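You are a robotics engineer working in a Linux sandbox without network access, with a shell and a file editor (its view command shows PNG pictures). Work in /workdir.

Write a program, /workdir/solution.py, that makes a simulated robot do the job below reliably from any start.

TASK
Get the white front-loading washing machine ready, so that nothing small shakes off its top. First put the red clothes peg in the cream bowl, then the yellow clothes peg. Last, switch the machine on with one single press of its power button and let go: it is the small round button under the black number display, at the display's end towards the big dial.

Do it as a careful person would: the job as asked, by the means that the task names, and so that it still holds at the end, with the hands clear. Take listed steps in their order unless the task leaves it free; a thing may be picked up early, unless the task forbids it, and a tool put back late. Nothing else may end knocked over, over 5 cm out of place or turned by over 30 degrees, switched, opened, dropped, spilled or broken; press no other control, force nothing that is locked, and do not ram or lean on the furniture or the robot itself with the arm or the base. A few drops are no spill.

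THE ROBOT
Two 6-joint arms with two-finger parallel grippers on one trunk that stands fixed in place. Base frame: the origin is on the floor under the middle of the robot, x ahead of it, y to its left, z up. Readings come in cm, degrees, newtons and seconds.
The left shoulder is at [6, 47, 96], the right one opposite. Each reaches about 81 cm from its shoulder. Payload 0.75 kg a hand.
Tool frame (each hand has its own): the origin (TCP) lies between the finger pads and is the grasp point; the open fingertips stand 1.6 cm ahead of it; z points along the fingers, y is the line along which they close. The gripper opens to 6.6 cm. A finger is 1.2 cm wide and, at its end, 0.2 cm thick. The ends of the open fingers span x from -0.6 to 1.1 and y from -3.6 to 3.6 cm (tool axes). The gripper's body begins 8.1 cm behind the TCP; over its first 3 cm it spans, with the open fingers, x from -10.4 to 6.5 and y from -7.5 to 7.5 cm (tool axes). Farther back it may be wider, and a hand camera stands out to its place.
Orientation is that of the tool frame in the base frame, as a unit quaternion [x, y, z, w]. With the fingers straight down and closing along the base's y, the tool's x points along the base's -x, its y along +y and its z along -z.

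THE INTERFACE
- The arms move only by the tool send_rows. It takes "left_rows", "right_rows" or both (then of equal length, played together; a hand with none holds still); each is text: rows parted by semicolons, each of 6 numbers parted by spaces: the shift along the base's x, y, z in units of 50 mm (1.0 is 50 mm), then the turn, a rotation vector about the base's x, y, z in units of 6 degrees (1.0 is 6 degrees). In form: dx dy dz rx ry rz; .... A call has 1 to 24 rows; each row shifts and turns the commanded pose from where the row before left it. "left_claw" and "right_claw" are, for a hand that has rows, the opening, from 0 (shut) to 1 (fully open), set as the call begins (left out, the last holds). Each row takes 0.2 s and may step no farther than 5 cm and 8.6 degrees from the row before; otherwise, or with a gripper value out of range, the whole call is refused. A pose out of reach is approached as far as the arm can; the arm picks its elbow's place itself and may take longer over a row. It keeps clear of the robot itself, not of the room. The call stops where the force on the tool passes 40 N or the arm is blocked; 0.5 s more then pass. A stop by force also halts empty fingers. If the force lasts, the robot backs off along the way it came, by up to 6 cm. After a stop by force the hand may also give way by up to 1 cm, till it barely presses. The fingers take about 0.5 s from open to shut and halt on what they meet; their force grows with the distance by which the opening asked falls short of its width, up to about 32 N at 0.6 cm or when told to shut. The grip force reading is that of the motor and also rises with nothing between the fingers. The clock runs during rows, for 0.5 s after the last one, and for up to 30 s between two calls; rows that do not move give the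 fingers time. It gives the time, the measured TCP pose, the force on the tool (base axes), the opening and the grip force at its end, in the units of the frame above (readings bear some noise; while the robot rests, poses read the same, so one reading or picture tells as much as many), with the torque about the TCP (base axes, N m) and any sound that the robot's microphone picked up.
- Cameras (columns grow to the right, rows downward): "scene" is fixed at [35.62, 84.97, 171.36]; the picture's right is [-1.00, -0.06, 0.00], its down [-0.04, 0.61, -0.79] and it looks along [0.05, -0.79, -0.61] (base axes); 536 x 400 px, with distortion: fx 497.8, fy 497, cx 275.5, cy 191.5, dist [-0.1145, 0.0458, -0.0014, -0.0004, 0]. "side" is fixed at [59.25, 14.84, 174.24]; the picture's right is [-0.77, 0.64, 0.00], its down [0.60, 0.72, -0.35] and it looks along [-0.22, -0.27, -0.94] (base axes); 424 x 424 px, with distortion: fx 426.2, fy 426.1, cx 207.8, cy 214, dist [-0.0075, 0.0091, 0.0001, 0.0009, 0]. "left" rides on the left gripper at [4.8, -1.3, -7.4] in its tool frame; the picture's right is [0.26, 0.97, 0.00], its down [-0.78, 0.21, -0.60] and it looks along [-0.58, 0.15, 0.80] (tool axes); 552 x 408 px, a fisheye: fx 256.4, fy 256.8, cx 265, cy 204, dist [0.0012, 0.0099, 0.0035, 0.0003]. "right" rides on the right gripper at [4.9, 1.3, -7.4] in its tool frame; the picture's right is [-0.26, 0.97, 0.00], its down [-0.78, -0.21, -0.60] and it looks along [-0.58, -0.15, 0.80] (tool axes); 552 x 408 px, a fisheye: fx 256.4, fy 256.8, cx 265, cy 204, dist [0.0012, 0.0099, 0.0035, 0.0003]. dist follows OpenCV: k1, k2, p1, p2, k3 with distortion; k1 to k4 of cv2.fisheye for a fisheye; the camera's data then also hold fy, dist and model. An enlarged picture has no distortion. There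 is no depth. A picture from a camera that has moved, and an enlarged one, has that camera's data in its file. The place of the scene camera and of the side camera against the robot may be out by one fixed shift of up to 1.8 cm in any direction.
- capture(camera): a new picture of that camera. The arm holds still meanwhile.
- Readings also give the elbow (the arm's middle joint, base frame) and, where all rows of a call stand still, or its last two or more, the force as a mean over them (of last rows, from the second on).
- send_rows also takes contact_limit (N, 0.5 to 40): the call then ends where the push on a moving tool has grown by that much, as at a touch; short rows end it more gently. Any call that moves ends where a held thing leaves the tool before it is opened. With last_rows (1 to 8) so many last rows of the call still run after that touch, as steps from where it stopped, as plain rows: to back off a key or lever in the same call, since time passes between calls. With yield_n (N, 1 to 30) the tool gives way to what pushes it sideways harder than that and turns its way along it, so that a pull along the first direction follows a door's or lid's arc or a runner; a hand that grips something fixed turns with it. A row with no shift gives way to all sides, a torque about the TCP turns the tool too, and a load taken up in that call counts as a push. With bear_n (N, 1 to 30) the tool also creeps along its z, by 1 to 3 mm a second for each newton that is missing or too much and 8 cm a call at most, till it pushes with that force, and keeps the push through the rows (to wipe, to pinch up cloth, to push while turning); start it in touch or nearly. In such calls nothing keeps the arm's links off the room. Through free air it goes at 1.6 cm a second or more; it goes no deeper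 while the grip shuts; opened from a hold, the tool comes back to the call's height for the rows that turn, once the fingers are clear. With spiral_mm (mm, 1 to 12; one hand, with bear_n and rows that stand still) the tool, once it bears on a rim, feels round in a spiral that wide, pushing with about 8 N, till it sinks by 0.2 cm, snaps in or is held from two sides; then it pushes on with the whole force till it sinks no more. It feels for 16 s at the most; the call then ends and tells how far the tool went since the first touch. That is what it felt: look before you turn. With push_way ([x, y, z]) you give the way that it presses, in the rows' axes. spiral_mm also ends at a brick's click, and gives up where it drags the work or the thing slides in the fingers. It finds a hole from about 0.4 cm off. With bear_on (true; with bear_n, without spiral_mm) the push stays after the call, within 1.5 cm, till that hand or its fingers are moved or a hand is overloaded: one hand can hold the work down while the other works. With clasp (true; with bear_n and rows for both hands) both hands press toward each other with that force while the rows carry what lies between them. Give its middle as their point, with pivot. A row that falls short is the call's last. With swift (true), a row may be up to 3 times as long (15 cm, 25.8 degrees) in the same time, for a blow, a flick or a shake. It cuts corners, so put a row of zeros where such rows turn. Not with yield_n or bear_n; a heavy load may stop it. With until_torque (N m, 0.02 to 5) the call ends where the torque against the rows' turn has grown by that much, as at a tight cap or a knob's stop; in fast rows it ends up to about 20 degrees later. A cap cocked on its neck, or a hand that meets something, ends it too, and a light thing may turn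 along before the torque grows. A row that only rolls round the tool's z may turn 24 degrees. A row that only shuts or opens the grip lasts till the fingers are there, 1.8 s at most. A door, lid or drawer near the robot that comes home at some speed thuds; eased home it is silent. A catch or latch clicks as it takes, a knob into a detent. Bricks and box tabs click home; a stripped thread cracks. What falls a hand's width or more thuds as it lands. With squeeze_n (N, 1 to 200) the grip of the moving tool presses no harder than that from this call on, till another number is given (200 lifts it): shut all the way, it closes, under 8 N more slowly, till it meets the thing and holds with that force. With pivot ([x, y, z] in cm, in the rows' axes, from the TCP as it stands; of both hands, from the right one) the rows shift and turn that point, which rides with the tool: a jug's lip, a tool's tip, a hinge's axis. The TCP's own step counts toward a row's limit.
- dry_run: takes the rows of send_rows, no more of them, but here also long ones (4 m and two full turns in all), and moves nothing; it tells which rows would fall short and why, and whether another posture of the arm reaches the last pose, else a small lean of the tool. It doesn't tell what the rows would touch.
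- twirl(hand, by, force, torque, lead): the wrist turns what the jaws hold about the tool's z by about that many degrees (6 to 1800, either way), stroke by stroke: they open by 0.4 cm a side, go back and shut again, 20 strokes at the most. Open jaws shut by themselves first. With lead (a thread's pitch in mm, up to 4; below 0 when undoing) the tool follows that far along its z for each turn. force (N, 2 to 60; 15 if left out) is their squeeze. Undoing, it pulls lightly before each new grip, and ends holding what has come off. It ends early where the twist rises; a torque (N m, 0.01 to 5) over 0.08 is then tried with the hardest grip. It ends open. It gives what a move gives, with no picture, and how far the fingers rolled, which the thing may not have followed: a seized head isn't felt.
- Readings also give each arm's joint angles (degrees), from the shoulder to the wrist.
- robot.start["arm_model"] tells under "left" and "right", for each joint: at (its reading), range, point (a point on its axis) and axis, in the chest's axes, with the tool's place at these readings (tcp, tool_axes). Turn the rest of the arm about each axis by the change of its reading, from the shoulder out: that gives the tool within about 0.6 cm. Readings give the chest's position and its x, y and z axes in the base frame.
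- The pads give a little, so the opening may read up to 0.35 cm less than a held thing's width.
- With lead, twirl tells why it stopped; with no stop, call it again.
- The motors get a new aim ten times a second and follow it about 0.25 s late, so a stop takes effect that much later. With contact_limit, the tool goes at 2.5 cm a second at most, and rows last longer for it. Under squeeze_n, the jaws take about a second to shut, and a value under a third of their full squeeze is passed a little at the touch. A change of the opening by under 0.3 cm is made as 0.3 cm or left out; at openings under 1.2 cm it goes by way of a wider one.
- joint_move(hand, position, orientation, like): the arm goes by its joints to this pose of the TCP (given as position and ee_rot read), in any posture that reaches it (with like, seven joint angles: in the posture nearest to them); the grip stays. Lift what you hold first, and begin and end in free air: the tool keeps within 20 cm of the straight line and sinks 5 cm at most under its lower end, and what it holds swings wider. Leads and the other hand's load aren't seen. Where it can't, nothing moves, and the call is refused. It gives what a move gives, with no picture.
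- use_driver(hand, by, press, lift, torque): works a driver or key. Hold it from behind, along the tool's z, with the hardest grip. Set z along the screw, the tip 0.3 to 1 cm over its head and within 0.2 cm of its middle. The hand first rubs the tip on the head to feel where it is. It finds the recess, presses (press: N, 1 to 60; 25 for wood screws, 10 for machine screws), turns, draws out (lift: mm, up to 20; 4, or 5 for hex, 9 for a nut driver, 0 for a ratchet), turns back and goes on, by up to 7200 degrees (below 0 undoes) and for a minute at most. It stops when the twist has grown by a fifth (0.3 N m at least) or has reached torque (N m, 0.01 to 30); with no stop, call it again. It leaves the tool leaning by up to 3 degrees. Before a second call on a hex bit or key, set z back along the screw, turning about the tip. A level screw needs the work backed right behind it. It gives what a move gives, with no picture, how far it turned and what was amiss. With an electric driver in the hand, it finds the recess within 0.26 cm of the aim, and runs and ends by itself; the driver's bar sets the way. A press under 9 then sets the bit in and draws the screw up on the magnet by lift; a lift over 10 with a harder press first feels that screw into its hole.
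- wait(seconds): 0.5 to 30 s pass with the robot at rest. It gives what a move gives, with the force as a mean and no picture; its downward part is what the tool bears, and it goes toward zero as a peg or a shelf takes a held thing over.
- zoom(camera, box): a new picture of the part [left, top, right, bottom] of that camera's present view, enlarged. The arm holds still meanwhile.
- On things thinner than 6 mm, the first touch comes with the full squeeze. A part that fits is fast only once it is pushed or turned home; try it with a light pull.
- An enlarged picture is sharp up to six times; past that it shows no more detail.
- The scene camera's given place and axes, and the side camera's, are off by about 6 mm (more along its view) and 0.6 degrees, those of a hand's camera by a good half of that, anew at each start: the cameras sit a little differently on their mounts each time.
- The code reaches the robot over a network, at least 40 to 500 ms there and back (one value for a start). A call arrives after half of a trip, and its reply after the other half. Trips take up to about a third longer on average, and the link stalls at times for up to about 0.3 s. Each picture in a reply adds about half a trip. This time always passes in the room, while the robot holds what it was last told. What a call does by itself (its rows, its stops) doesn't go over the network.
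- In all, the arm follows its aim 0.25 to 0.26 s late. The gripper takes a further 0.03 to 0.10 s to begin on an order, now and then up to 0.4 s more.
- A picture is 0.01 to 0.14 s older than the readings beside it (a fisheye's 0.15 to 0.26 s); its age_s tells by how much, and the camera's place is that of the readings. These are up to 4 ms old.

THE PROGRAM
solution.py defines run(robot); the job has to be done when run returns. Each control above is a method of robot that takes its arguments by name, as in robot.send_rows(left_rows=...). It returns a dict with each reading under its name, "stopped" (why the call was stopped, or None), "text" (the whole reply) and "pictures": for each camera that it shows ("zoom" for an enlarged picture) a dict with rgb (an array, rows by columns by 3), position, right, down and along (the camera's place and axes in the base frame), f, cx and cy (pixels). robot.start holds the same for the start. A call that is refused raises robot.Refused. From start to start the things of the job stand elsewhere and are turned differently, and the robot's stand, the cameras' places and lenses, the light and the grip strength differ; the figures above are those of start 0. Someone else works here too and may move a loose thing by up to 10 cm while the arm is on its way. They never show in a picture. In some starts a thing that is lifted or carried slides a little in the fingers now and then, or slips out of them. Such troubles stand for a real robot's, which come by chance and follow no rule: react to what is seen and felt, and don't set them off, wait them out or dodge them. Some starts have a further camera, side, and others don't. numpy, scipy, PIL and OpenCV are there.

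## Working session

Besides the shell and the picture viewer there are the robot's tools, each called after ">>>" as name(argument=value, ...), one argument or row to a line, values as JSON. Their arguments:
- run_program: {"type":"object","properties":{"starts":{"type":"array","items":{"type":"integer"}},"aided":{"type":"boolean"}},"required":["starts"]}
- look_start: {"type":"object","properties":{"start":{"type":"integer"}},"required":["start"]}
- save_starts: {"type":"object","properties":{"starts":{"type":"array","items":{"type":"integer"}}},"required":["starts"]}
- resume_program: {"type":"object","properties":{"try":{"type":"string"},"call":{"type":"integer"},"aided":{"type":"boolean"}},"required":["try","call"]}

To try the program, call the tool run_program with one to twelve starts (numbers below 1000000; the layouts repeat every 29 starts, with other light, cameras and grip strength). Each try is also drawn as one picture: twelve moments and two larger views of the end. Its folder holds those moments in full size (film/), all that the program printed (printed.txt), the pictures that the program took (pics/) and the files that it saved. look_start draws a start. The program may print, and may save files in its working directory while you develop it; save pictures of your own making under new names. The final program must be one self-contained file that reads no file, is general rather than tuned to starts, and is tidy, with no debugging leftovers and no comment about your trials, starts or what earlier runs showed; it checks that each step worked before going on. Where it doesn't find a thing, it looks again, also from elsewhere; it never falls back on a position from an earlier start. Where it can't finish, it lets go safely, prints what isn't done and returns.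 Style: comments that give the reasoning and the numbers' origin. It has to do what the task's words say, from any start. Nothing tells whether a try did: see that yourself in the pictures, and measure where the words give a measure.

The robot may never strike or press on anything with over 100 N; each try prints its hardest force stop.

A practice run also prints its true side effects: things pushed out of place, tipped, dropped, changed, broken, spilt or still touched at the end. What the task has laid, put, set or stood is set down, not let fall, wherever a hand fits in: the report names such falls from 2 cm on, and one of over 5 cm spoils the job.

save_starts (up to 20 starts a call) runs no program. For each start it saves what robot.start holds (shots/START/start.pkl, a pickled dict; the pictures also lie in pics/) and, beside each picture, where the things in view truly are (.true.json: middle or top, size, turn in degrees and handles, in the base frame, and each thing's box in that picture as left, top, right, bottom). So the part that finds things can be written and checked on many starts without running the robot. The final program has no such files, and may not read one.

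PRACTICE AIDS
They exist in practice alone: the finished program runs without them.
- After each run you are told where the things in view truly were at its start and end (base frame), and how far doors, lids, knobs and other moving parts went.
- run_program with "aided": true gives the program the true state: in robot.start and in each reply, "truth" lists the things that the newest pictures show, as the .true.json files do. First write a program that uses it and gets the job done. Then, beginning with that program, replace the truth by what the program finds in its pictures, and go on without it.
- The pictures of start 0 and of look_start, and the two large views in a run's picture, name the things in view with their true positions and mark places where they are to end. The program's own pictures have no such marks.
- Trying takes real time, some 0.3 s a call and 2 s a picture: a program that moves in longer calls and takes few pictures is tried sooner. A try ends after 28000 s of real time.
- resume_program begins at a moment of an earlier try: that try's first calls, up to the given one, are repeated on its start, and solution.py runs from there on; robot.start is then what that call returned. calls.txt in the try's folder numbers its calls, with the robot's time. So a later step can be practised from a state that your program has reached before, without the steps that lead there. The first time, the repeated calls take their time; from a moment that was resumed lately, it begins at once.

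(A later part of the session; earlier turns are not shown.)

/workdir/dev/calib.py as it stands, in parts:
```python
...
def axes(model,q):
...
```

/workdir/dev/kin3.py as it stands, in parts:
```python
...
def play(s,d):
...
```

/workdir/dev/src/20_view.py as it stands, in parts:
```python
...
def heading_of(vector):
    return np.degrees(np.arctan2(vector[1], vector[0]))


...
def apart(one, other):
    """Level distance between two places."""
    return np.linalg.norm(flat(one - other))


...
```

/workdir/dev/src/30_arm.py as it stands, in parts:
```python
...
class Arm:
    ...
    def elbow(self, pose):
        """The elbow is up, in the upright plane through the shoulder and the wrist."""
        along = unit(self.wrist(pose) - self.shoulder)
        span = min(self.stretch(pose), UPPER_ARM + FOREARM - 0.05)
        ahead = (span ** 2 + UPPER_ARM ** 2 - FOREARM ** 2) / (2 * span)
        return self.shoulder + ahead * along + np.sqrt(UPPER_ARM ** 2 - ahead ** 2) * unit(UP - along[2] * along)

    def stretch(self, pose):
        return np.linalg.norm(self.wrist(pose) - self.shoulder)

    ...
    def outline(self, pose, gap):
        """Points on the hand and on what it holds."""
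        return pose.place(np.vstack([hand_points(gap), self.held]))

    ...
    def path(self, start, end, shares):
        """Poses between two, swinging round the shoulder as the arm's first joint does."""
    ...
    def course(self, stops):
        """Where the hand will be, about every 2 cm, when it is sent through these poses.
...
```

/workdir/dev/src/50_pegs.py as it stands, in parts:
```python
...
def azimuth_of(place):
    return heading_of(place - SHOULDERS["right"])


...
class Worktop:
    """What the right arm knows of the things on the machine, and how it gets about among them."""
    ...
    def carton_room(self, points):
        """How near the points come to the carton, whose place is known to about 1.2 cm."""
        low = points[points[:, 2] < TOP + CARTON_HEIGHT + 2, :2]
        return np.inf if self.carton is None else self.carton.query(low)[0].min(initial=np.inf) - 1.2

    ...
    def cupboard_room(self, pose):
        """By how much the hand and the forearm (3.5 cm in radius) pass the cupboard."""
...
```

```bash
cd /workdir/dev; cat src/20_view* src/40_sight* src/60_button* src/90_run*
```

```text
# ---------------------------------------------------------------- geometry

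def unit(vector):
    return vector / np.linalg.norm(vector, axis=-1, keepdims=True)


def turn(rotation_vector):
    """Matrix of a rotation vector given in degrees."""
    return cv2.Rodrigues(np.radians(np.asarray(rotation_vector, float)))[0]


def level(heading):
    """Level unit vector(s) at a heading in degrees."""
    angle = np.radians(heading)
    return np.stack([np.cos(angle), np.sin(angle), np.zeros_like(angle)], axis=-1)


def heading_of(vector):
    return np.degrees(np.arctan2(vector[1], vector[0]))


def flat(vector):
    return vector * [1, 1, 0]


def apart(one, other):
    """Level distance between two places."""
    return np.linalg.norm(flat(one - other))


def wrap(angle, period=360):
    return (angle + period / 2) % period - period / 2


def tool_axes(heading, tilt, lean=0):
    """Fingers down, then tilted forward towards the heading and leant sideways.
    The hand camera is on the near side and looks along the heading."""
    down = np.diag([-1.0, 1.0, -1.0])
    return turn([0, 0, heading]) @ turn([lean, 0, 0]) @ turn([0, -tilt, 0]) @ down


def trace(corners, spacing):
    """Points along a line of corners, about `spacing` apart."""
    corners = np.asarray(corners, float)
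    return np.vstack([np.linspace(a, b, 2 + int(np.linalg.norm(b - a) / spacing))
                      for a, b in zip(corners, corners[1:])])


def grid(spans, step):
    """All shifts within the spans (one for each of x, y, z), `step` apart."""
    ticks = [step * np.arange(-round(span / step), round(span / step) + 1) for span in spans]
    return np.stack(np.meshgrid(*ticks, indexing="ij"), axis=-1).reshape(-1, 3)


def finger_points(gap, side, spacing=0.6):
    """Points on the edges of one finger (side is -1 or 1), in the tool frame."""
    inner = [(x, side * (gap / 2 + y), z) for x, z, y, _ in FINGER]
    outer = [(x, side * (gap / 2 + y), z) for x, z, _, y in FINGER]
    return np.vstack([trace(inner, spacing), trace(outer, spacing)])


def part_points(outline, reach):
    """Points on the edges of one of HAND_PARTS."""
    faces = [trace([(x, y, z) for x, z in outline + outline[:1]], 1.2) for y in reach]
    return np.vstack(faces + [trace([(x, y, z) for y in reach], 1.2) for x, z in outline])


HAND_BODY = np.vstack([part_points(*part) for part in HAND_PARTS])


@lru_cache
def hand_points(gap):
    return np.vstack([HAND_BODY, finger_points(gap, -1), finger_points(gap, 1)])


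class Pose(NamedTuple):
    """A frame: its origin and, as columns, its axes."""
    position: np.ndarray
    axes: np.ndarray

    def place(self, points):
        """From this frame into the base frame."""
        return self.position + points @ self.axes.T

    def local(self, points):
        """From the base frame into this frame."""
        return (points - self.position) @ self.axes

    def carry(self, other):
        return Pose(self.place(other.position), self.axes @ other.axes)

    def shifted(self, shift):
        return Pose(self.position + shift, self.axes)


def tip_at(place, axes, tip=TIP):
    """The tool's pose that has this point of the fingertips at the place."""
    return Pose(place - axes @ tip, axes)


def turn_between(start, end):
    """Rotation vector in degrees that takes the axes `start` to `end`."""
    return Rotation.from_matrix(end @ start.T).as_rotvec(degrees=True)


class View:
    """A picture with its lens and the place of its camera."""

    def __init__(self, picture):
        self.rgb = picture["rgb"]
        axes = np.column_stack([picture["right"], picture["down"], picture["along"]])
        self.camera = Pose(np.array(picture["position"], float),
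                           Rotation.from_matrix(axes).as_matrix())
        self.focal = np.array([picture["f"], picture.get("fy", picture["f"])])
        self.centre = np.array([picture["cx"], picture["cy"]])
        self.fisheye = picture.get("model") == "fisheye"
        self.dist = np.array(picture.get("dist", np.zeros(5)), float)
        self.clear = np.ones(self.rgb.shape[:2], np.uint8)  # 0 where the world is hidden
        if self.fisheye:  # its corners are black
            rows, columns = np.indices(self.clear.shape)
            self.clear[np.hypot(columns - self.centre[0], rows - self.centre[1]) > 262] = 0

    def _stretch(self, radius):
        """The lens's radial distortion; its tangential part stays under a pixel."""
        terms = self.dist if self.fisheye else self.dist[[0, 1, 4]]
        return 1 + sum(k * radius ** (2 * n + 2) for n, k in enumerate(terms))

    def project(self, points):
        local = self.camera.local(points)
        aside = np.linalg.norm(local[..., :2], axis=-1, keepdims=True) + 1e-9
        angle = np.minimum(np.arctan2(aside, local[..., 2:]), 1.45)
        radius = angle if self.fisheye else np.tan(angle)
        stretch = self._stretch(np.minimum(radius, 1.5))
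        return local[..., :2] / aside * radius * stretch * self.focal + self.centre

    def rays(self, pixels):
        """Unit rays through pixels, in the base frame."""
        plane = (np.asarray(pixels, float) - self.centre) / self.focal
        seen = np.linalg.norm(plane, axis=-1, keepdims=True) + 1e-9
        radius = seen
        for _ in range(6):
            radius = seen / self._stretch(radius)
        angle = radius if self.fisheye else np.arctan(radius)
        local = np.concatenate([plane / seen * np.sin(angle), np.cos(angle)], axis=-1)
        return local @ self.camera.axes.T

    def on_level(self, pixels, height):
        """Where the pixels' rays meet a level; far away if they point above it."""
        rays, eye = self.rays(pixels), self.camera.position
        return eye + rays * (height - eye[2]) / np.minimum(rays[..., 2:], -0.02)

    def sample(self, image, pixels):
        """Values of a one-channel image at pixels; NaN outside it or where it is hidden."""
        image = np.where(self.clear > 0, image, np.nan).astype(np.float32)
        return ndimage.map_coordinates(image, [pixels[..., 1], pixels[..., 0]], order=1, cval=np.nan)

    def grey(self, blur=0.8):
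        return cv2.GaussianBlur(self.rgb.astype(np.float32).mean(axis=2), (0, 0), blur)


def image_normals(pixels):
    """Unit normals of an outline given as a row of pixels (next to last axis)."""
    tangent = np.gradient(pixels, axis=-2)
    return unit(tangent[..., ::-1] * [1, -1] + 1e-9)


def step_across(view, image, edges, shifts, width):
    """For each shift of the edges (rows of points), by how much the image is brighter on
    their left, as the picture shows them, than on their right, summed along them."""
    pixels = view.project(edges + shifts[:, None, None])
    left = width * image_normals(pixels)
    return np.nansum(view.sample(image, pixels + left) - view.sample(image, pixels - left), axis=(1, 2))


def sides_of(corners, count=12):
    """Rows of points along the sides from corner to corner, short of the corners."""
    return np.array([np.linspace(a, b, count + 2)[1:-1] for a, b in zip(corners, corners[1:])])


def align_dark(view, edges):
    """The shift, up to 1.2 cm each way, that lays the edges round a black thing on their right."""
    shift = np.zeros(3)
    pixels_per_cm = view.focal[0] / np.linalg.norm(edges.mean(axis=(0, 1)) - view.camera.position)
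    for span, step in ((1.2, 0.24), (0.3, 0.1), (0.12, 0.04)):
        width = max(1.5, 0.9 * step * pixels_per_cm)
        brightness = view.grey(blur=width / 2)
        shifts = shift + grid([span] * 3, step)
        shift = shifts[np.argmax(step_across(view, np.minimum(brightness, 200), edges, shifts, width))]
    return shift


# ---------------------------------------------------------------- finding things

def patches(view, mask, least_area):
    """The convex outlines, in pixels, of those patches of a mask that are seen whole."""
    hidden = cv2.erode(view.clear, np.ones((9, 9)), borderValue=0) == 0
    count, labels, stats, _ = cv2.connectedComponentsWithStats(mask.astype(np.uint8) & view.clear)
    cut = set(labels[hidden])
    for label in range(1, count):
        if stats[label, cv2.CC_STAT_AREA] >= least_area and label not in cut:
            yield cv2.convexHull(cv2.findNonZero((labels == label).astype(np.uint8)))[:, 0].astype(float)


def fit_shape(view, outline, corners, guess, eaten):
    """The pose near the guess in which a convex shape has this outline, and the misfit in cm.
    Outlines are compared by how far they reach in sixteen directions. The guess's height and
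    uprightness count only a little, since the camera's own may be wrong. `eaten` is how
    many pixels blur and glare take off the outline."""
    rays = view.rays(outline)
    frame = np.linalg.svd(rays, full_matrices=False)[2]  # line of sight, length, breadth
    frame *= np.sign(frame[0] @ rays[0])

    def flatten(vectors):
        local = vectors @ frame.T
        return local[:, 1:] / local[:, :1]

    def posed(change):
        return Pose(guess.position + change[:3], turn(change[3:]) @ guess.axes)

    def misfits(change):
        points = posed(change).place(corners) - view.camera.position
        beyond = (flatten(points) @ directions).max(axis=0) - reaches
        return np.r_[beyond * distance, change[2:5] * [0.04, 0.03, 0.03]]

    circle = level(np.arange(0, 360, 22.5))[:, :2]
    directions = unit(circle / (np.ptp(flatten(rays), axis=0) + 1e-6)).T
    reaches = (flatten(rays) @ directions).max(axis=0) + eaten / view.focal[0]
    distance = np.linalg.norm(guess.position - view.camera.position)
    fit = least_squares(misfits, np.zeros(6), method="lm", x_scale=[1, 1, 1, 8, 8, 8], ftol=1e-3)
    return posed(fit.x), np.sqrt(np.mean(fit.fun ** 2))


def long_way(points):
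    """Heading of the direction in which points on a level spread most."""
    return heading_of(np.linalg.svd(points - points.mean(axis=0), full_matrices=False)[2][0])


def colourfulness(view, colour):
    """For each pixel, how strongly it has the colour, whatever its brightness."""
    red, green, blue = np.moveaxis(cv2.GaussianBlur(view.rgb.astype(np.float32), (0, 0), 0.6), 2, 0)
    lead = {"red": red - np.maximum(green, blue) - np.maximum(green - blue, 0),
            "yellow": (np.minimum(red, green) - blue) * (green > 0.55 * red) * (red > 0.9 * green),
            "green": green - np.maximum(red, blue)}[colour]
    return lead / (np.maximum(np.maximum(red, green), blue) + 35)


def on_machine(points):
    """Whether points lie in the part of the room where the machine's top can be."""
    away = flat(points - SHOULDERS["right"])
    radius, azimuth = np.linalg.norm(away, axis=-1), np.degrees(np.arctan2(away[..., 1], away[..., 0]))
    return (radius > 25) & (radius < 92) & (azimuth > 0) & (azimuth < 65)


def shows_peg(view, strength, peg):
    """Whether a good part of a peg in this pose is in full colour. A peg's strength is 0.42 or
    more even in glare, that of the bowl under a warm lamp about 0.3."""
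    pixels = view.project(peg.place(grid([3.2, 0.4, 0], 0.2)))
    return np.mean(view.sample(strength, pixels) > 0.35) > 0.3


def find_peg(view, colour):
    """The pose of the peg of this colour, if it is seen whole on the machine's top.
    Lamps tint the cream bowl and glare bleaches the pegs, so several thresholds are tried
    and the patch that has a peg's shape best is taken."""
    strength, best, least = colourfulness(view, colour), None, 0.22
    for threshold in (0.25, 0.33, 0.41):
        mask = cv2.morphologyEx(np.uint8(strength > threshold), cv2.MORPH_CLOSE, np.ones((5, 5)))
        for outline in patches(view, mask, 40):
            points = view.on_level(outline, PEG_LEVEL)
            centre = (points.max(axis=0) + points.min(axis=0)) / 2
            if not (on_machine(centre) and 4.5 < pdist(points).max() < 14):
                continue
            for about, roll in product((0, 180), (0, 90)):  # one that has fallen may lie on its back
                guess = Pose(centre, turn([0, 0, long_way(points) + about]) @ turn([roll, 0, 0]))
                peg, misfit = fit_shape(view, outline, PEG, guess, eaten=1.5)
                misfit += 0.05 * bool(roll)
                if misfit < least and view.rays(outline)[:, 2].max() < -0.2 and shows_peg(view, strength, peg):
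                    best, least = peg, misfit
    return best


def bowl_scores(view, centres, width):
    """How well a bowl at each place explains the picture: 1 if all along its outline
    it is creamier (more green than blue) than what lies `width` cm outside."""
    circle = level(np.arange(0, 360, 10))
    body = np.vstack([radius * circle + height * UP for radius, height in BOWL_PROFILE])
    pixels = view.project(centres[:, None] + body)
    outward = unit(circle[:, :2] / np.ptp(pixels, axis=1, keepdims=True))
    farthest = np.argmax(pixels @ outward.transpose(0, 2, 1), axis=1)
    outline = np.take_along_axis(pixels, farthest[..., None], axis=1)
    widths = width * view.focal[0] / np.linalg.norm(centres - view.camera.position, axis=1)
    step = outward * np.clip(widths, 1.5, 25)[:, None, None]
    red, green, blue = np.moveaxis(view.rgb.astype(np.float32), 2, 0)
    cream = np.maximum(np.minimum(red, green) - blue, 0) / np.percentile(green, 90)
    cream = cv2.GaussianBlur(cream, (0, 0), np.clip(np.median(widths) / 3, 0.8, 4))
    gain = view.sample(cream, outline - step) - view.sample(cream, outline + step)
    return np.nansum(np.tanh(gain / 0.07), axis=1) / len(circle)


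def find_bowl(view, near, span):
    """The middle of the bowl's foot within `span` of a place, and its score."""
    centre = flat(near) + TOP * UP
    for span, step, width in ((span, 1.2, 1.0), (1.6, 0.4, 0.5), (0.45, 0.15, 0.25)):
        centres = centre + grid([span, span, 0], step)
        scores = bowl_scores(view, centres, width) * on_machine(centres)
        centre = centres[np.argmax(scores)]
    return centre, scores.max()


def find_carton(view):
    """Points of the top that the green powder carton stands on or hides, a centimetre apart."""
    mask = cv2.morphologyEx(np.uint8(colourfulness(view, "green") > 0.12) & view.clear,
                            cv2.MORPH_OPEN, np.ones((3, 3)))
    points = view.on_level(np.argwhere(mask)[:, ::-1], TOP)
    return np.unique(np.round(points[on_machine(points)]), axis=0)


def find_display(view):
    """The panel's frame, by the black display, or None."""
    grey = view.grey()
    surround = cv2.morphologyEx(grey, cv2.MORPH_CLOSE, np.ones((61, 61)))
    middle, best, least = DISPLAY.mean(axis=0), None, 0.13
    for outline in patches(view, (grey < 0.5 * surround) & (surround > 70), 400):
        points = view.on_level(outline, BUTTON_LEVEL + middle[2])
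        centre = (points.max(axis=0) + points.min(axis=0)) / 2
        if not 8 < pdist(points).max() < 30 or np.linalg.norm(centre - view.camera.position) > 60:
            continue
        sight = heading_of(centre - view.camera.position)
        axes = turn([0, 0, sight + wrap(long_way(points) + 90 - sight, 180)])
        panel, misfit = fit_shape(view, outline, DISPLAY, Pose(centre - axes @ middle, axes), eaten=0.7)
        if misfit < least and abs(panel.position[2] - BUTTON_LEVEL) < 5:
            best, least = panel, misfit
    return best


# ---------------------------------------------------------------- the power button

PRESSER = np.array([-0.1, 0.0, 1.6])  # the corner of the shut fingertips that leads
# Looks at the machine's front from over the gap between it and the robot's stand.
PANEL_SEARCH = [Pose(np.array(place, float), tool_axes(heading, tilt)) for place, heading, tilt in (
    ((24, 13, 101), -40, 44), ((27, 10, 98), -50, 38), ((22, 5, 100), -30, 48), ((30, 18, 100), -55, 48))]


def facing(panel, place, veer=17, tilt=42):
    """The pose that has the presser at a place of the panel's frame. The fingers' rail runs
    along the panel, and the tilt keeps the camera off the door and the forearm off the stand."""
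    inward = panel.axes[:, 0]
    fingers = tool_axes(heading_of(inward) + veer, tilt)[:, 2]
    across = unit(np.cross(inward, fingers))
    axes = np.column_stack([np.cross(across, fingers), across, fingers])
    return tip_at(panel.place(np.array(place, float)), axes, PRESSER)


def sight_panel(arm):
    """Look, calibrate on the display, and tell the panel's frame, or None."""
    view = arm.look()
    panel = find_display(view)
    if panel is None:
        return None
    arm.note_sighting("display", view, panel.place(DISPLAY), DISPLAY + BUTTON_LEVEL * UP)
    arm.calibrate(view)
    panel = find_display(view) or panel
    return Pose(panel.position, turn([0, 0, heading_of(panel.axes[:, 1]) - 90]))


def find_panel(arm):
    """Find the display, and come nearer by looks that have to bear the find out."""
    for pose in PANEL_SEARCH:
        arm.move(pose, gap=FULL_GAP)
        panel, confirmed = sight_panel(arm), 0
        if panel is None:
            continue
        for look in (((-12, -3, 20), -8, 38), ((-8, 4, 15), 10, 45), ((-4, -2, 12), 17, 42)):
            arm.move(facing(panel, *look))
            again = sight_panel(arm)
            confirmed += again is not None
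            panel = again or panel
        if confirmed >= 2:
            return panel
    raise Trouble("the machine's display was not found")


def press(arm, panel):
    """Aim by the display's near end, then push in small steps until the button clicks."""
    inward = panel.axes[:, 0]
    arm.approach(facing(panel, (-2.4, 0, -0.2)), 3 * inward, 0.3)
    close = arm.zoom(arm.look(), panel.place(np.array([0, -1, 2.0])), 6)
    shift = align_dark(close, sides_of(panel.place(DISPLAY[[0, 1, 2, 3, 0]]), 30))
    panel = panel.shifted(shift)
    arm.set_gap(0, squeeze_n=10)
    # The fingertips are flat and slant, so their leading corner goes a little under the middle.
    arm.approach(facing(panel, (-1.8, 0, -0.2)), 3 * inward)
    lost = 0  # the soft arm pushes with about 35 N for each cm that it falls short
    while not arm.clicks and lost < 0.6 and panel.local(arm.pose.place(PRESSER))[0] < 0.8:
        lost = max(0, lost + 0.18 - arm.advance(0.2 * inward) @ inward)
    print("   pressed", arm.clicks, round(lost, 2), panel.local(arm.pose.place(PRESSER)))  #DBG


def shows_digits(arm, panel):
    """Whether the yellow digits in the middle of the display are lit."""
    middle = panel.place(DISPLAY.mean(axis=0) + grid([0, 3.0, 1.0], 0.1))
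    for place in ((-6, -2, 15), (-9, -6, 18)):
        arm.move(facing(panel, place), gap=FULL_GAP)
        view = arm.zoom(arm.look(), middle.mean(axis=0), 9)
        share = np.mean(view.sample(colourfulness(view, "yellow"), view.project(middle)) > 0.35)
        print("lit", round(share, 2))  #DBG
        if share > 0.06:  # lit digits cover about a third
            return True
    return False


def switch_on(arm):
    """Press until there has been one click, and never again: a second would switch it off."""
    for _ in range(3):
        panel = find_panel(arm)
        try:
            press(arm, panel)
        except Trouble as trouble:
            print(f"The press ended early, since {trouble}.")
        arm.move(facing(panel, (-4.5, 0, 0)), step=1.5)
        lit = shows_digits(arm, panel)
        arm.move(PANEL_SEARCH[0])
        if lit:
            return
        if arm.clicks:
            raise Trouble("the power button clicked, but the display stays dark")
    raise Trouble("the power button did not click")


# ---------------------------------------------------------------- the job

def persist(step, tries):
    """Run a step, which is told the number of the attempt, until it ends without trouble."""
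    for attempt in range(tries):
        try:
            return step(attempt)
        except Trouble as trouble:
            if attempt == tries - 1:
                raise
            print(f"Trying again, since {trouble}.")


def make_ready(left, right):
    """Take the left arm out of the way, and the right one to the open side of the cupboard."""
    left.move(Pose(np.array([28.0, 30.0, 106.0]), tool_axes(-40, 20)))
    azimuth = azimuth_of(right.pose.position)
    if azimuth < 25:  # only when folded in this far does the arm swing past the cupboard's corner
        right.move(around_right(35, azimuth, 96, 45), around_right(35, 45, 96, 45))


def withdraw(top):
    """Lay down what the right hand still holds, slide the bowl back, and leave the machine."""
    if len(top.arm.held) and top.arm.gap > EMPTY_GAP:
        lay_down(top)
    if abs(top.drawn) > 2:
        draw_bowl(top, -top.drawn)
    top.travel(around_right(36, 25, 97, 40), FULL_GAP)


def run(robot):
    left, right = Arm(robot, "left"), Arm(robot, "right")
    top = Worktop(right)
    not_done = [f"the {colour} peg is not in the bowl" for colour in COLOURS] + ["the machine is not on"]
    try:
        make_ready(left, right)
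        persist(lambda _: top.survey(), 2)
        try:
            for colour in COLOURS:
                persist(lambda attempt: put_away(top, colour, attempt), 8)
                top.in_bowl.append(colour)
                not_done.pop(0)
        finally:
            persist(lambda _: withdraw(top), 3)
        switch_on(left)
        print("Both pegs are in the bowl, and the machine is on.")
    except (Trouble, robot.Refused) as trouble:
        print(f"Stopped, since {trouble}. Not done: {'; '.join(not_done)}.")
```

```bash
cd /workdir/dev; cat harness.py; cat kin3.py; cat kin.py; cat ed.py dv.py
```

```text
# ---- development harness (not part of the final program)
import pickle as _pk, traceback as _tb
LOG=[];MOVES=[]
class _Spy:
    def __init__(s,r): s._r=r; s.start=r.start; s.Refused=r.Refused; s.truth=r.start.get('truth'); s.n=0
    def __getattr__(s,name):
        f=getattr(s._r,name)
        def g(**k):
            s.n+=1
            r=f(**k)
            if r.get('truth'): s.truth=r['truth']
            if name=='send_rows':
                t=r['text'];MOVES.append(dict(n=s.n,k=k,**{x:r[x] for x in r if x.startswith(('left_','right_','stopped','time','heard'))}))
                if r['stopped'] or any(w in t.lower() for w in('sound','click','thud','heard','short')): print('  CALL',s.n,str(r['stopped'])[:70],r.get('heard'))
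            return r
        return g
_view0=Arm._view
def _view1(self,picture):
    v=_view0(self,picture)
    pic=dict(picture); pic['rgb']=cv2.imencode('.png',picture['rgb'])[1]
    LOG.append(dict(side=self.side,pic=pic,reading=tuple(self.reading),gap=self.gap,offsets=self.offsets.copy(),mount=self.mount,truth=self.robot.truth,n=self.robot.n,time=self.reply['time']))
    return v
Arm._view=_view1
_run0=run
def run(robot):
    np.set_printoptions(precision=2,suppress=True,linewidth=200)
    spy=_Spy(robot)
    try: _run0(spy)
    except Exception: print(_tb.format_exc())
    _pk.dump(LOG,open('views.pkl','wb'))
    _pk.dump(MOVES,open('moves.pkl','wb'))
    print('calls',spy.n,'views',len(LOG))
"""rehearsal of the real put_away with sight stubbed out; bowl moved at random"""
from kin import *
import builtins
OUT=[]
S.print=lambda *a:OUT.append(' '.join(map(str,a)))
def setup(a,t):
    truth=dict(t.pegs);t.views=[None]
    t.sight_bowl=lambda:t.travel(t.before_bowl(6),None if len(a.held) else 6.6)
    t.check_bowl=lambda:None
    def observe(cs=None):return {c:1 for c in cs}
    t.observe=observe
    def inb(c):t.travel(t.before_bowl(3.5),6.6);return any(o.startswith('release') for o in OUT[t.mark:])
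    t.shows_in_bowl=inb
    def search(c):raise S.Trouble('search')
    t.search=search
    a.approach=lambda pose,run,within=0,gap=None:a.move(pose.shifted(-run),pose,gap=gap)
    a.calibrate=lambda *x:None
    sg=a.set_gap
    def set_gap(g,**k):a.gap=g or 1.0
    a.set_gap=set_gap
S.feel_for_top=lambda arm,tip,way:(arm.advance((85-arm.pose.place(tip)[2])*way),False)[1]
def play(s,d):
    a,t=make(s);t.bowl=t.bowl+d;setup(a,t);OUT.clear();ok=True;R=S.apart(t.bowl,a.shoulder)
    try:
        t.sight_bowl()
        for c in list(t.pegs):t.mark=len(OUT);S.put_away(t,c,0);t.in_bowl.append(c)
        S.withdraw(t)
    except S.Trouble as e:
        import traceback;ok=False;OUT.append('!! '+str(e)[:25]+' @'+'/'.join(f.name for f in traceback.extract_tb(e.__traceback__)[2:-1]))
    rel=[float(o.split()[1]) for o in OUT if o.startswith('release')]
    txt=' | '.join(o.strip() for o in OUT if not o.strip().startswith(('shut','at')))
    return ok and max(rel)<5.5,f'{s} {d[:2].round(1).tolist()} R{R:.0f} {txt}',('laid' in txt,'rim' in txt)
if __name__=='__main__':
  rng=np.random.default_rng(int(sys.argv[1]));n=bad=0;cnt=np.zeros(2)
  while n<int(sys.argv[2]):
    s=int(rng.integers(29));a,t=make(s);bt=layout(s)[3]
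    if bt is None or len(t.pegs)<2:continue
    d=rng.uniform(5,10)*S.level(rng.uniform(0,360));p=t.bowl+d;u,v=(p-bt)@lib.U,(p-bt)@lib.V
    if not(5<u<51 and -10<v<41) or S.apart(p,a.shoulder)>81:continue
    if min(np.linalg.norm((q.place(S.grid([3.6,0,0],.4))-p)[:,:2],axis=1).min() for q in t.pegs.values())<6:continue
    if t.carton is not None and t.carton.query(p[:2])[0]<7.3:continue
    n+=1;ok,o,f=play(s,d);cnt+=f
    if not ok:bad+=1;print(o)
  print(bad,'of',n,'laid/drawn',cnt)
"""kinematic rehearsal of the planning on the true layouts (no pictures)"""
from dv import *
import lib,sys,time
from layouts import layout
from scipy.spatial import cKDTree,ConvexHull,Delaunay
class KArm(S.Arm):
    def __init__(s):
        s.side='right';s.shoulder=S.SHOULDERS['right'];s.offsets=np.zeros(6);s.held=S.NOTHING;s.gap=6.6;s.reading=s.command=S.SURVEY[-1];s.rows=0;s.touches=[];s.sightings=[];s.maxs=0
    def _send(s,poses,gap=None,**o):
        if gap is not None:s.gap=gap
        for p in poses:
            assert np.linalg.norm(p.position-s.command.position)<5 and np.linalg.norm(S.turn_between(s.command.axes,p.axes))<8.6
            r=p.shifted(-(s.sag(p) if p.position[2]>s.command.position[2] else .3)*S.UP) if np.any(p.position!=s.command.position) else s.reading
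            s.command=p;s.reading=r;s.rows+=1;s.maxs=max(s.maxs,s.stretch(p))
        return True
def carton(c):
    C=np.array([c+u*lib.U+v*lib.V+z*lib.Z for u in(-3,3) for v in(-8.5,8.5) for z in(0,8)]);out=[]
    G=np.stack(np.meshgrid(np.arange(20,110),np.arange(-50,50),[85]),-1).reshape(-1,3);G=G[S.on_machine(G)]
    for p in S.SURVEY:
        e=p.place(np.array([4.9,1.3,-7.4]));Q=e+(C-e)*((85-e[2])/(C[:,2]-e[2]))[:,None]
        out.append(G[Delaunay(Q[:,:2]).find_simplex(G[:,:2])>=0])
    return np.unique(np.vstack(out),axis=0)
def make(s):
    B,P,box,bt=layout(s);Q=[]
    for p,d in P:
        if all(np.linalg.norm(p-q[0])>3 for q in Q):Q.append((p,d))
    Q.sort(key=lambda q:np.linalg.norm(q[0]-S.SHOULDERS['right']))
    names=['red','yellow'] if len(Q)==2 else ['red' if np.linalg.norm(Q[0][0]-S.SHOULDERS['right'])<59 else 'yellow']
    bt=np.array([39.2,-1,76]) if bt is None else bt
    c=np.array(box['centre'])*[1,1,0]+[0,0,85] if box else bt*[1,1,0]+[0,0,85]+5*lib.U+31*lib.V
    a=KArm();t=S.Worktop(a);t.bowl=B;t.pegs={n:S.Pose(p,S.turn([0,0,S.heading_of(d)])) for n,(p,d) in zip(names,Q)}
    K=carton(c);t.carton=cKDTree(K[:,:2]) if len(K) else None
    return a,t

def rehearse(a,t):
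    o=f'R{np.linalg.norm((t.bowl-a.shoulder)[:2]):.0f}';t0=time.time();ok=True
    for c in list(t.pegs):
        try:
            st='bowl';t.travel(t.before_bowl(6),6.6)
            peg=t.pegs[c];o+=f' | {c[0]} d{S.apart(peg.position,t.bowl):.0f} R{S.apart(peg.position,a.shoulder):.0f}'
            st='grasp';g=S.choose_grasp(t,c);p=g.pose(peg);o+=f' a{g.along} sk{S.wrap(g.twist,180):.0f} t{g.tilt} l{g.lean} g{g.gap:.1f}'
            st='hover';t.travel(a.within_reach(g.hover(peg,S.HIGH_HOVER)),6.6);a.move(p);a.gap=1.0
            a.held=S.peg_in_hand(p,g,peg);del t.pegs[c]
            a.advance(3*g.way_out);st='bowl2';t.travel(t.before_bowl(6))
            st='rel';r,fall=S.Releases(t).best(a.held);m=r.place(a.held.mean(0))-t.bowl;o+=f' s{a.stretch(p):.1f} F{fall:.1f} r{np.hypot(*m[:2]):.1f} s{a.stretch(r):.1f} t{np.degrees(np.arccos(-r.axes[2,2])):.0f}'
            st='above';ab=a.within_reach(t.over_rim(r,2.5),max(a.stretch(r),S.EASY_REACH));t.travel(ab);a.move(r);a.held=S.NOTHING;a.gap=2.4;t.in_bowl.append(c)
            st='check';t.travel(t.before_bowl(3.5),6.6);st="check2";t.travel(t.before_bowl(6,8),6.6)
        except S.Trouble as e:o+=f' !!{st}: {e}';a.held=S.NOTHING;a.move(S.SURVEY[-1]);ok=False
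    try:t.travel(S.around_right(36,25,97,40),6.6)
    except S.Trouble:o+=' !!withdraw';ok=False
    return ok,o+f' ({time.time()-t0:.1f}s)'
if __name__=='__main__':
  for s in range(29):print(s,rehearse(*make(s))[1])
def sub(p,a,b):
    p='/workdir/dev/src/'+p;s=open(p).read();assert s.count(a)==1,(p,a,s.count(a));open(p,'w').write(s.replace(a,b))
def between(p,a,b,new):
    p='/workdir/dev/src/'+p;s=open(p).read();i=s.index(a);j=s.index(b,i) if b else len(s);open(p,'w').write(s[:i]+new+s[j:])
"""offline access to the program's parts and to logged views"""
import glob,pickle,numpy as np,cv2,types
from PIL import Image
S=types.ModuleType('S')
import sys; sys.modules['S']=S
exec(''.join(open(f).read() for f in sorted(glob.glob('/workdir/dev/src/*.py'))),S.__dict__)
np.set_printoptions(precision=2,suppress=True,linewidth=200)
def arm(side,mount):
    a=S.Arm.__new__(S.Arm);a.side=side;a.shoulder=S.SHOULDERS[side];a.offsets=np.zeros(6);a.mount=mount;a.sightings=[];a.touches=[];a.held=S.NOTHING;a.clicks=0;return a
def log(run): return pickle.load(open(f'/workdir/runs/{run}/views.pkl','rb'))
def view(a,l,logged=False):
    p=dict(l['pic']);p['rgb']=cv2.imdecode(p['rgb'],cv2.IMREAD_UNCHANGED)
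    a.reading=S.Pose(*l['reading']);a.gap=l['gap']
    if logged:a.offsets=l['offsets']
    return a._view(p)
def sheet(ims,cols,out='/tmp/a.png',w=480,h=355):
    T=[]
    for i in ims:
        if i.ndim==2:i=np.dstack([np.clip(i,0,255).astype(np.uint8)]*3)
        k=min(w/i.shape[1],h/i.shape[0]);r=cv2.resize(i,None,fx=k,fy=k,interpolation=cv2.INTER_AREA if k<1 else cv2.INTER_CUBIC)[:h,:w]
        t=np.zeros((h,w,3),np.uint8);t[:r.shape[0],:r.shape[1]]=r;T.append(t)
    while len(T)%cols:T.append(0*T[0])
    Image.fromarray(np.vstack([np.hstack(T[i:i+cols]) for i in range(0,len(T),cols)])).save(out)
def dots(im,px,col=(255,0,255),r=1):
    for q in np.reshape(px,(-1,2)):
        if np.all(np.abs(q)<5000):cv2.circle(im,tuple(np.round(q).astype(int).tolist()),r,col,-1)
def find(L,word):
    for l in L[::-1]:
        for t in l['truth'] or []:
            if word in t['name']:return t
```

```bash
cd /workdir/dev; cat > /tmp/d1.py <<'E'
import sys;sys.path.insert(0,'/workdir/dev')
from kin3 import *
w0=S.Worktop.way_to
def w(self,pose,gap):
    r=w0(self,pose,gap)
    if r is None:
        a=self.arm;g=max(gap or 0,a.gap)
        def rep(p):
            pts=a.outline(p,g)
            return f'R{S.apart(p.position,a.shoulder):.0f} az{S.azimuth_of(p.position):.0f} z{p.position[2]:.1f} tilt{np.degrees(np.arccos(-p.axes[2,2])):.0f} head{S.heading_of(-p.axes[:,0]):.0f} rim{pts[:,2].min()-S.RIM_LEVEL:.1f} cart{self.carton_room(pts):.1f} cup{self.cupboard_room(p):.1f} st{a.stretch(p):.1f} elb{a.elbow(p)[2]:.1f}'
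        print('  from',rep(a.pose));print('  cmd ',rep(a.command));print('  to  ',rep(pose))
        for p in list(a.course([pose]))[::2]:print('     ',rep(p))
    return r
S.Worktop.way_to=w
for s,d in [(3,(7,-4)),(20,(7.8,-1.4)),(23,(5.6,-1.3)),(0,(4.3,6.6)),(21,(-3.5,-5.3))]:
    print(play(s,np.array([*d,0.]))[1])
E
python3 /tmp/d1.py 2>&1 | cut -c1-260 | awk '!seen[$0]++' | head -90
```

```text
  from R54 az26 z95.0 tilt8 head2 rim1.3 cart25.4 cup2.5 st55.1 elb117.4
  cmd  R54 az26 z97.5 tilt8 head2 rim3.8 cart25.4 cup0.2 st56.0 elb117.5
  to   R67 az15 z101.4 tilt42 head15 rim4.5 cart31.8 cup1.0 st57.5 elb115.1
      R56 az25 z95.4 tilt11 head3 rim1.3 cart25.7 cup2.1 st55.3 elb117.3
      R58 az23 z96.5 tilt18 head5 rim1.6 cart26.4 cup1.6 st55.6 elb117.1
      R61 az21 z97.7 tilt25 head8 rim2.2 cart27.6 cup1.3 st56.1 elb116.8
      R63 az19 z99.3 tilt32 head10 rim3.2 cart29.0 cup1.0 st56.6 elb116.3
      R66 az16 z100.2 tilt39 head14 rim3.5 cart30.8 cup1.4 st57.0 elb115.6
3 [7.0, -4.0] R79 grasp r [ 51.5 -23.8] 2 [2.4, 0.0, 0.0, 0.0, 3.8] 0.0 | !! there is no free way for  @bring/<lambda>
  from R52 az26 z95.0 tilt8 head-68 rim2.1 cart27.3 cup2.6 st53.1 elb119.1
  cmd  R52 az26 z97.3 tilt8 head-68 rim4.4 cart27.3 cup0.5 st54.0 elb119.3
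  to   R65 az30 z101.4 tilt42 head-2 rim4.5 cart16.0 cup3.0 st57.5 elb115.1
      R54 az27 z97.0 tilt11 head-61 rim3.5 cart25.3 cup1.5 st54.7 elb118.5
      R57 az28 z98.0 tilt19 head-46 rim3.3 cart21.7 cup2.7 st56.1 elb117.2
      R60 az28 z99.0 tilt29 head-30 rim3.2 cart19.0 cup4.6 st56.8 elb116.2
      R63 az29 z100.1 tilt38 head-12 rim3.5 cart17.2 cup4.2 st57.2 elb115.5
20 [7.8, -1.4] R78 grasp r [ 52.6 -21.2] -98 [2.4, 30.0, 0.0, 0.0, 4.7] 0.0 | !! there is no free way for  @bring/<lambda>
  from R48 az28 z95.1 tilt10 head107 rim1.9 cart27.4 cup2.9 st48.9 elb122.0
  cmd  R48 az28 z97.0 tilt10 head107 rim3.8 cart27.4 cup1.4 st49.7 elb122.3
  to   R67 az16 z101.0 tilt42 head16 rim4.5 cart31.6 cup1.3 st57.5 elb115.0
      R50 az27 z96.1 tilt13 head100 rim2.6 cart26.7 cup1.7 st49.8 elb121.8
      R53 az25 z97.2 tilt19 head88 rim3.0 cart26.5 cup0.4 st51.2 elb121.1
      R56 az23 z97.8 tilt24 head75 rim3.0 cart27.0 cup0.1 st52.2 elb120.3
      R59 az21 z98.4 tilt29 head61 rim3.0 cart27.8 cup0.1 st53.3 elb119.5
      R61 az19 z99.0 tilt34 head47 rim3.1 cart30.4 cup0.4 st54.4 elb118.4
      R64 az18 z99.6 tilt38 head32 rim3.4 cart30.4 cup1.2 st55.7 elb117.0
      R67 az16 z100.2 tilt42 head16 rim3.7 cart31.6 cup2.1 st57.2 elb115.0
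23 [5.6, -1.3] R76 grasp r [ 48.8 -27.3] 166 [0.5, 180.0, 45.0, 0.0, 3.8] 0.0 | laid [ 48.79 -27.32] 106 | grasp r [ 48.8 -27.3] 106 [2.4, 0.0, 5.0, 0.0, 3.8] 0.0 | !! there is no free way for  @bring/<lambda>
  from R54 az26 z95.0 tilt8 head23 rim1.2 cart21.5 cup2.6 st54.5 elb118.0
  cmd  R54 az26 z97.4 tilt8 head23 rim3.7 cart21.5 cup0.3 st55.4 elb118.1
  to   R67 az34 z101.4 tilt42 head34 rim4.5 cart11.9 cup3.6 st57.5 elb115.1
      R55 az27 z95.5 tilt11 head24 rim1.4 cart20.3 cup2.5 st54.7 elb117.8
      R58 az29 z96.8 tilt18 head26 rim2.0 cart18.1 cup2.2 st55.3 elb117.6
      R61 az30 z98.4 tilt25 head29 rim2.9 cart15.8 cup1.2 st56.0 elb117.1
      R63 az32 z99.4 tilt32 head31 rim3.3 cart15.0 cup1.7 st56.5 elb116.5
      R66 az34 z100.2 tilt39 head33 rim3.5 cart13.5 cup3.1 st57.0 elb115.7
0 [4.3, 6.6] R78 grasp r [ 50.9 -24.7] 23 [2.4, 0.0, 0.0, 0.0, 3.8] 0.0 | !! there is no free way for  @bring/<lambda>
  from R54 az25 z97.2 tilt42 head25 rim4.2 cart21.5 cup4.8 st43.2 elb123.9
  cmd  R54 az25 z97.5 tilt42 head25 rim4.5 cart21.5 cup4.6 st43.4 elb123.9
  to   R50 az14 z95.2 tilt50 head111 rim2.2 cart32.8 cup3.2 st55.2 elb114.3
      R53 az24 z96.4 tilt43 head37 rim3.3 cart23.3 cup2.8 st42.7 elb123.8
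      R52 az20 z95.7 tilt45 head60 rim2.6 cart27.4 cup-0.1 st44.9 elb122.4
      R51 az17 z95.1 tilt48 head85 rim2.0 cart31.0 cup-0.5 st49.6 elb119.1
      R50 az14 z94.4 tilt50 head111 rim1.5 cart32.8 cup3.4 st55.0 elb114.1
21 [-3.5, -5.3] R60 grasp r [ 51.6 -28.3] 106 [0.5, 5.0, 50.0, 0.0, 4.0] 0.0 | !! there is no free way for  @bring/take/hover_over
```

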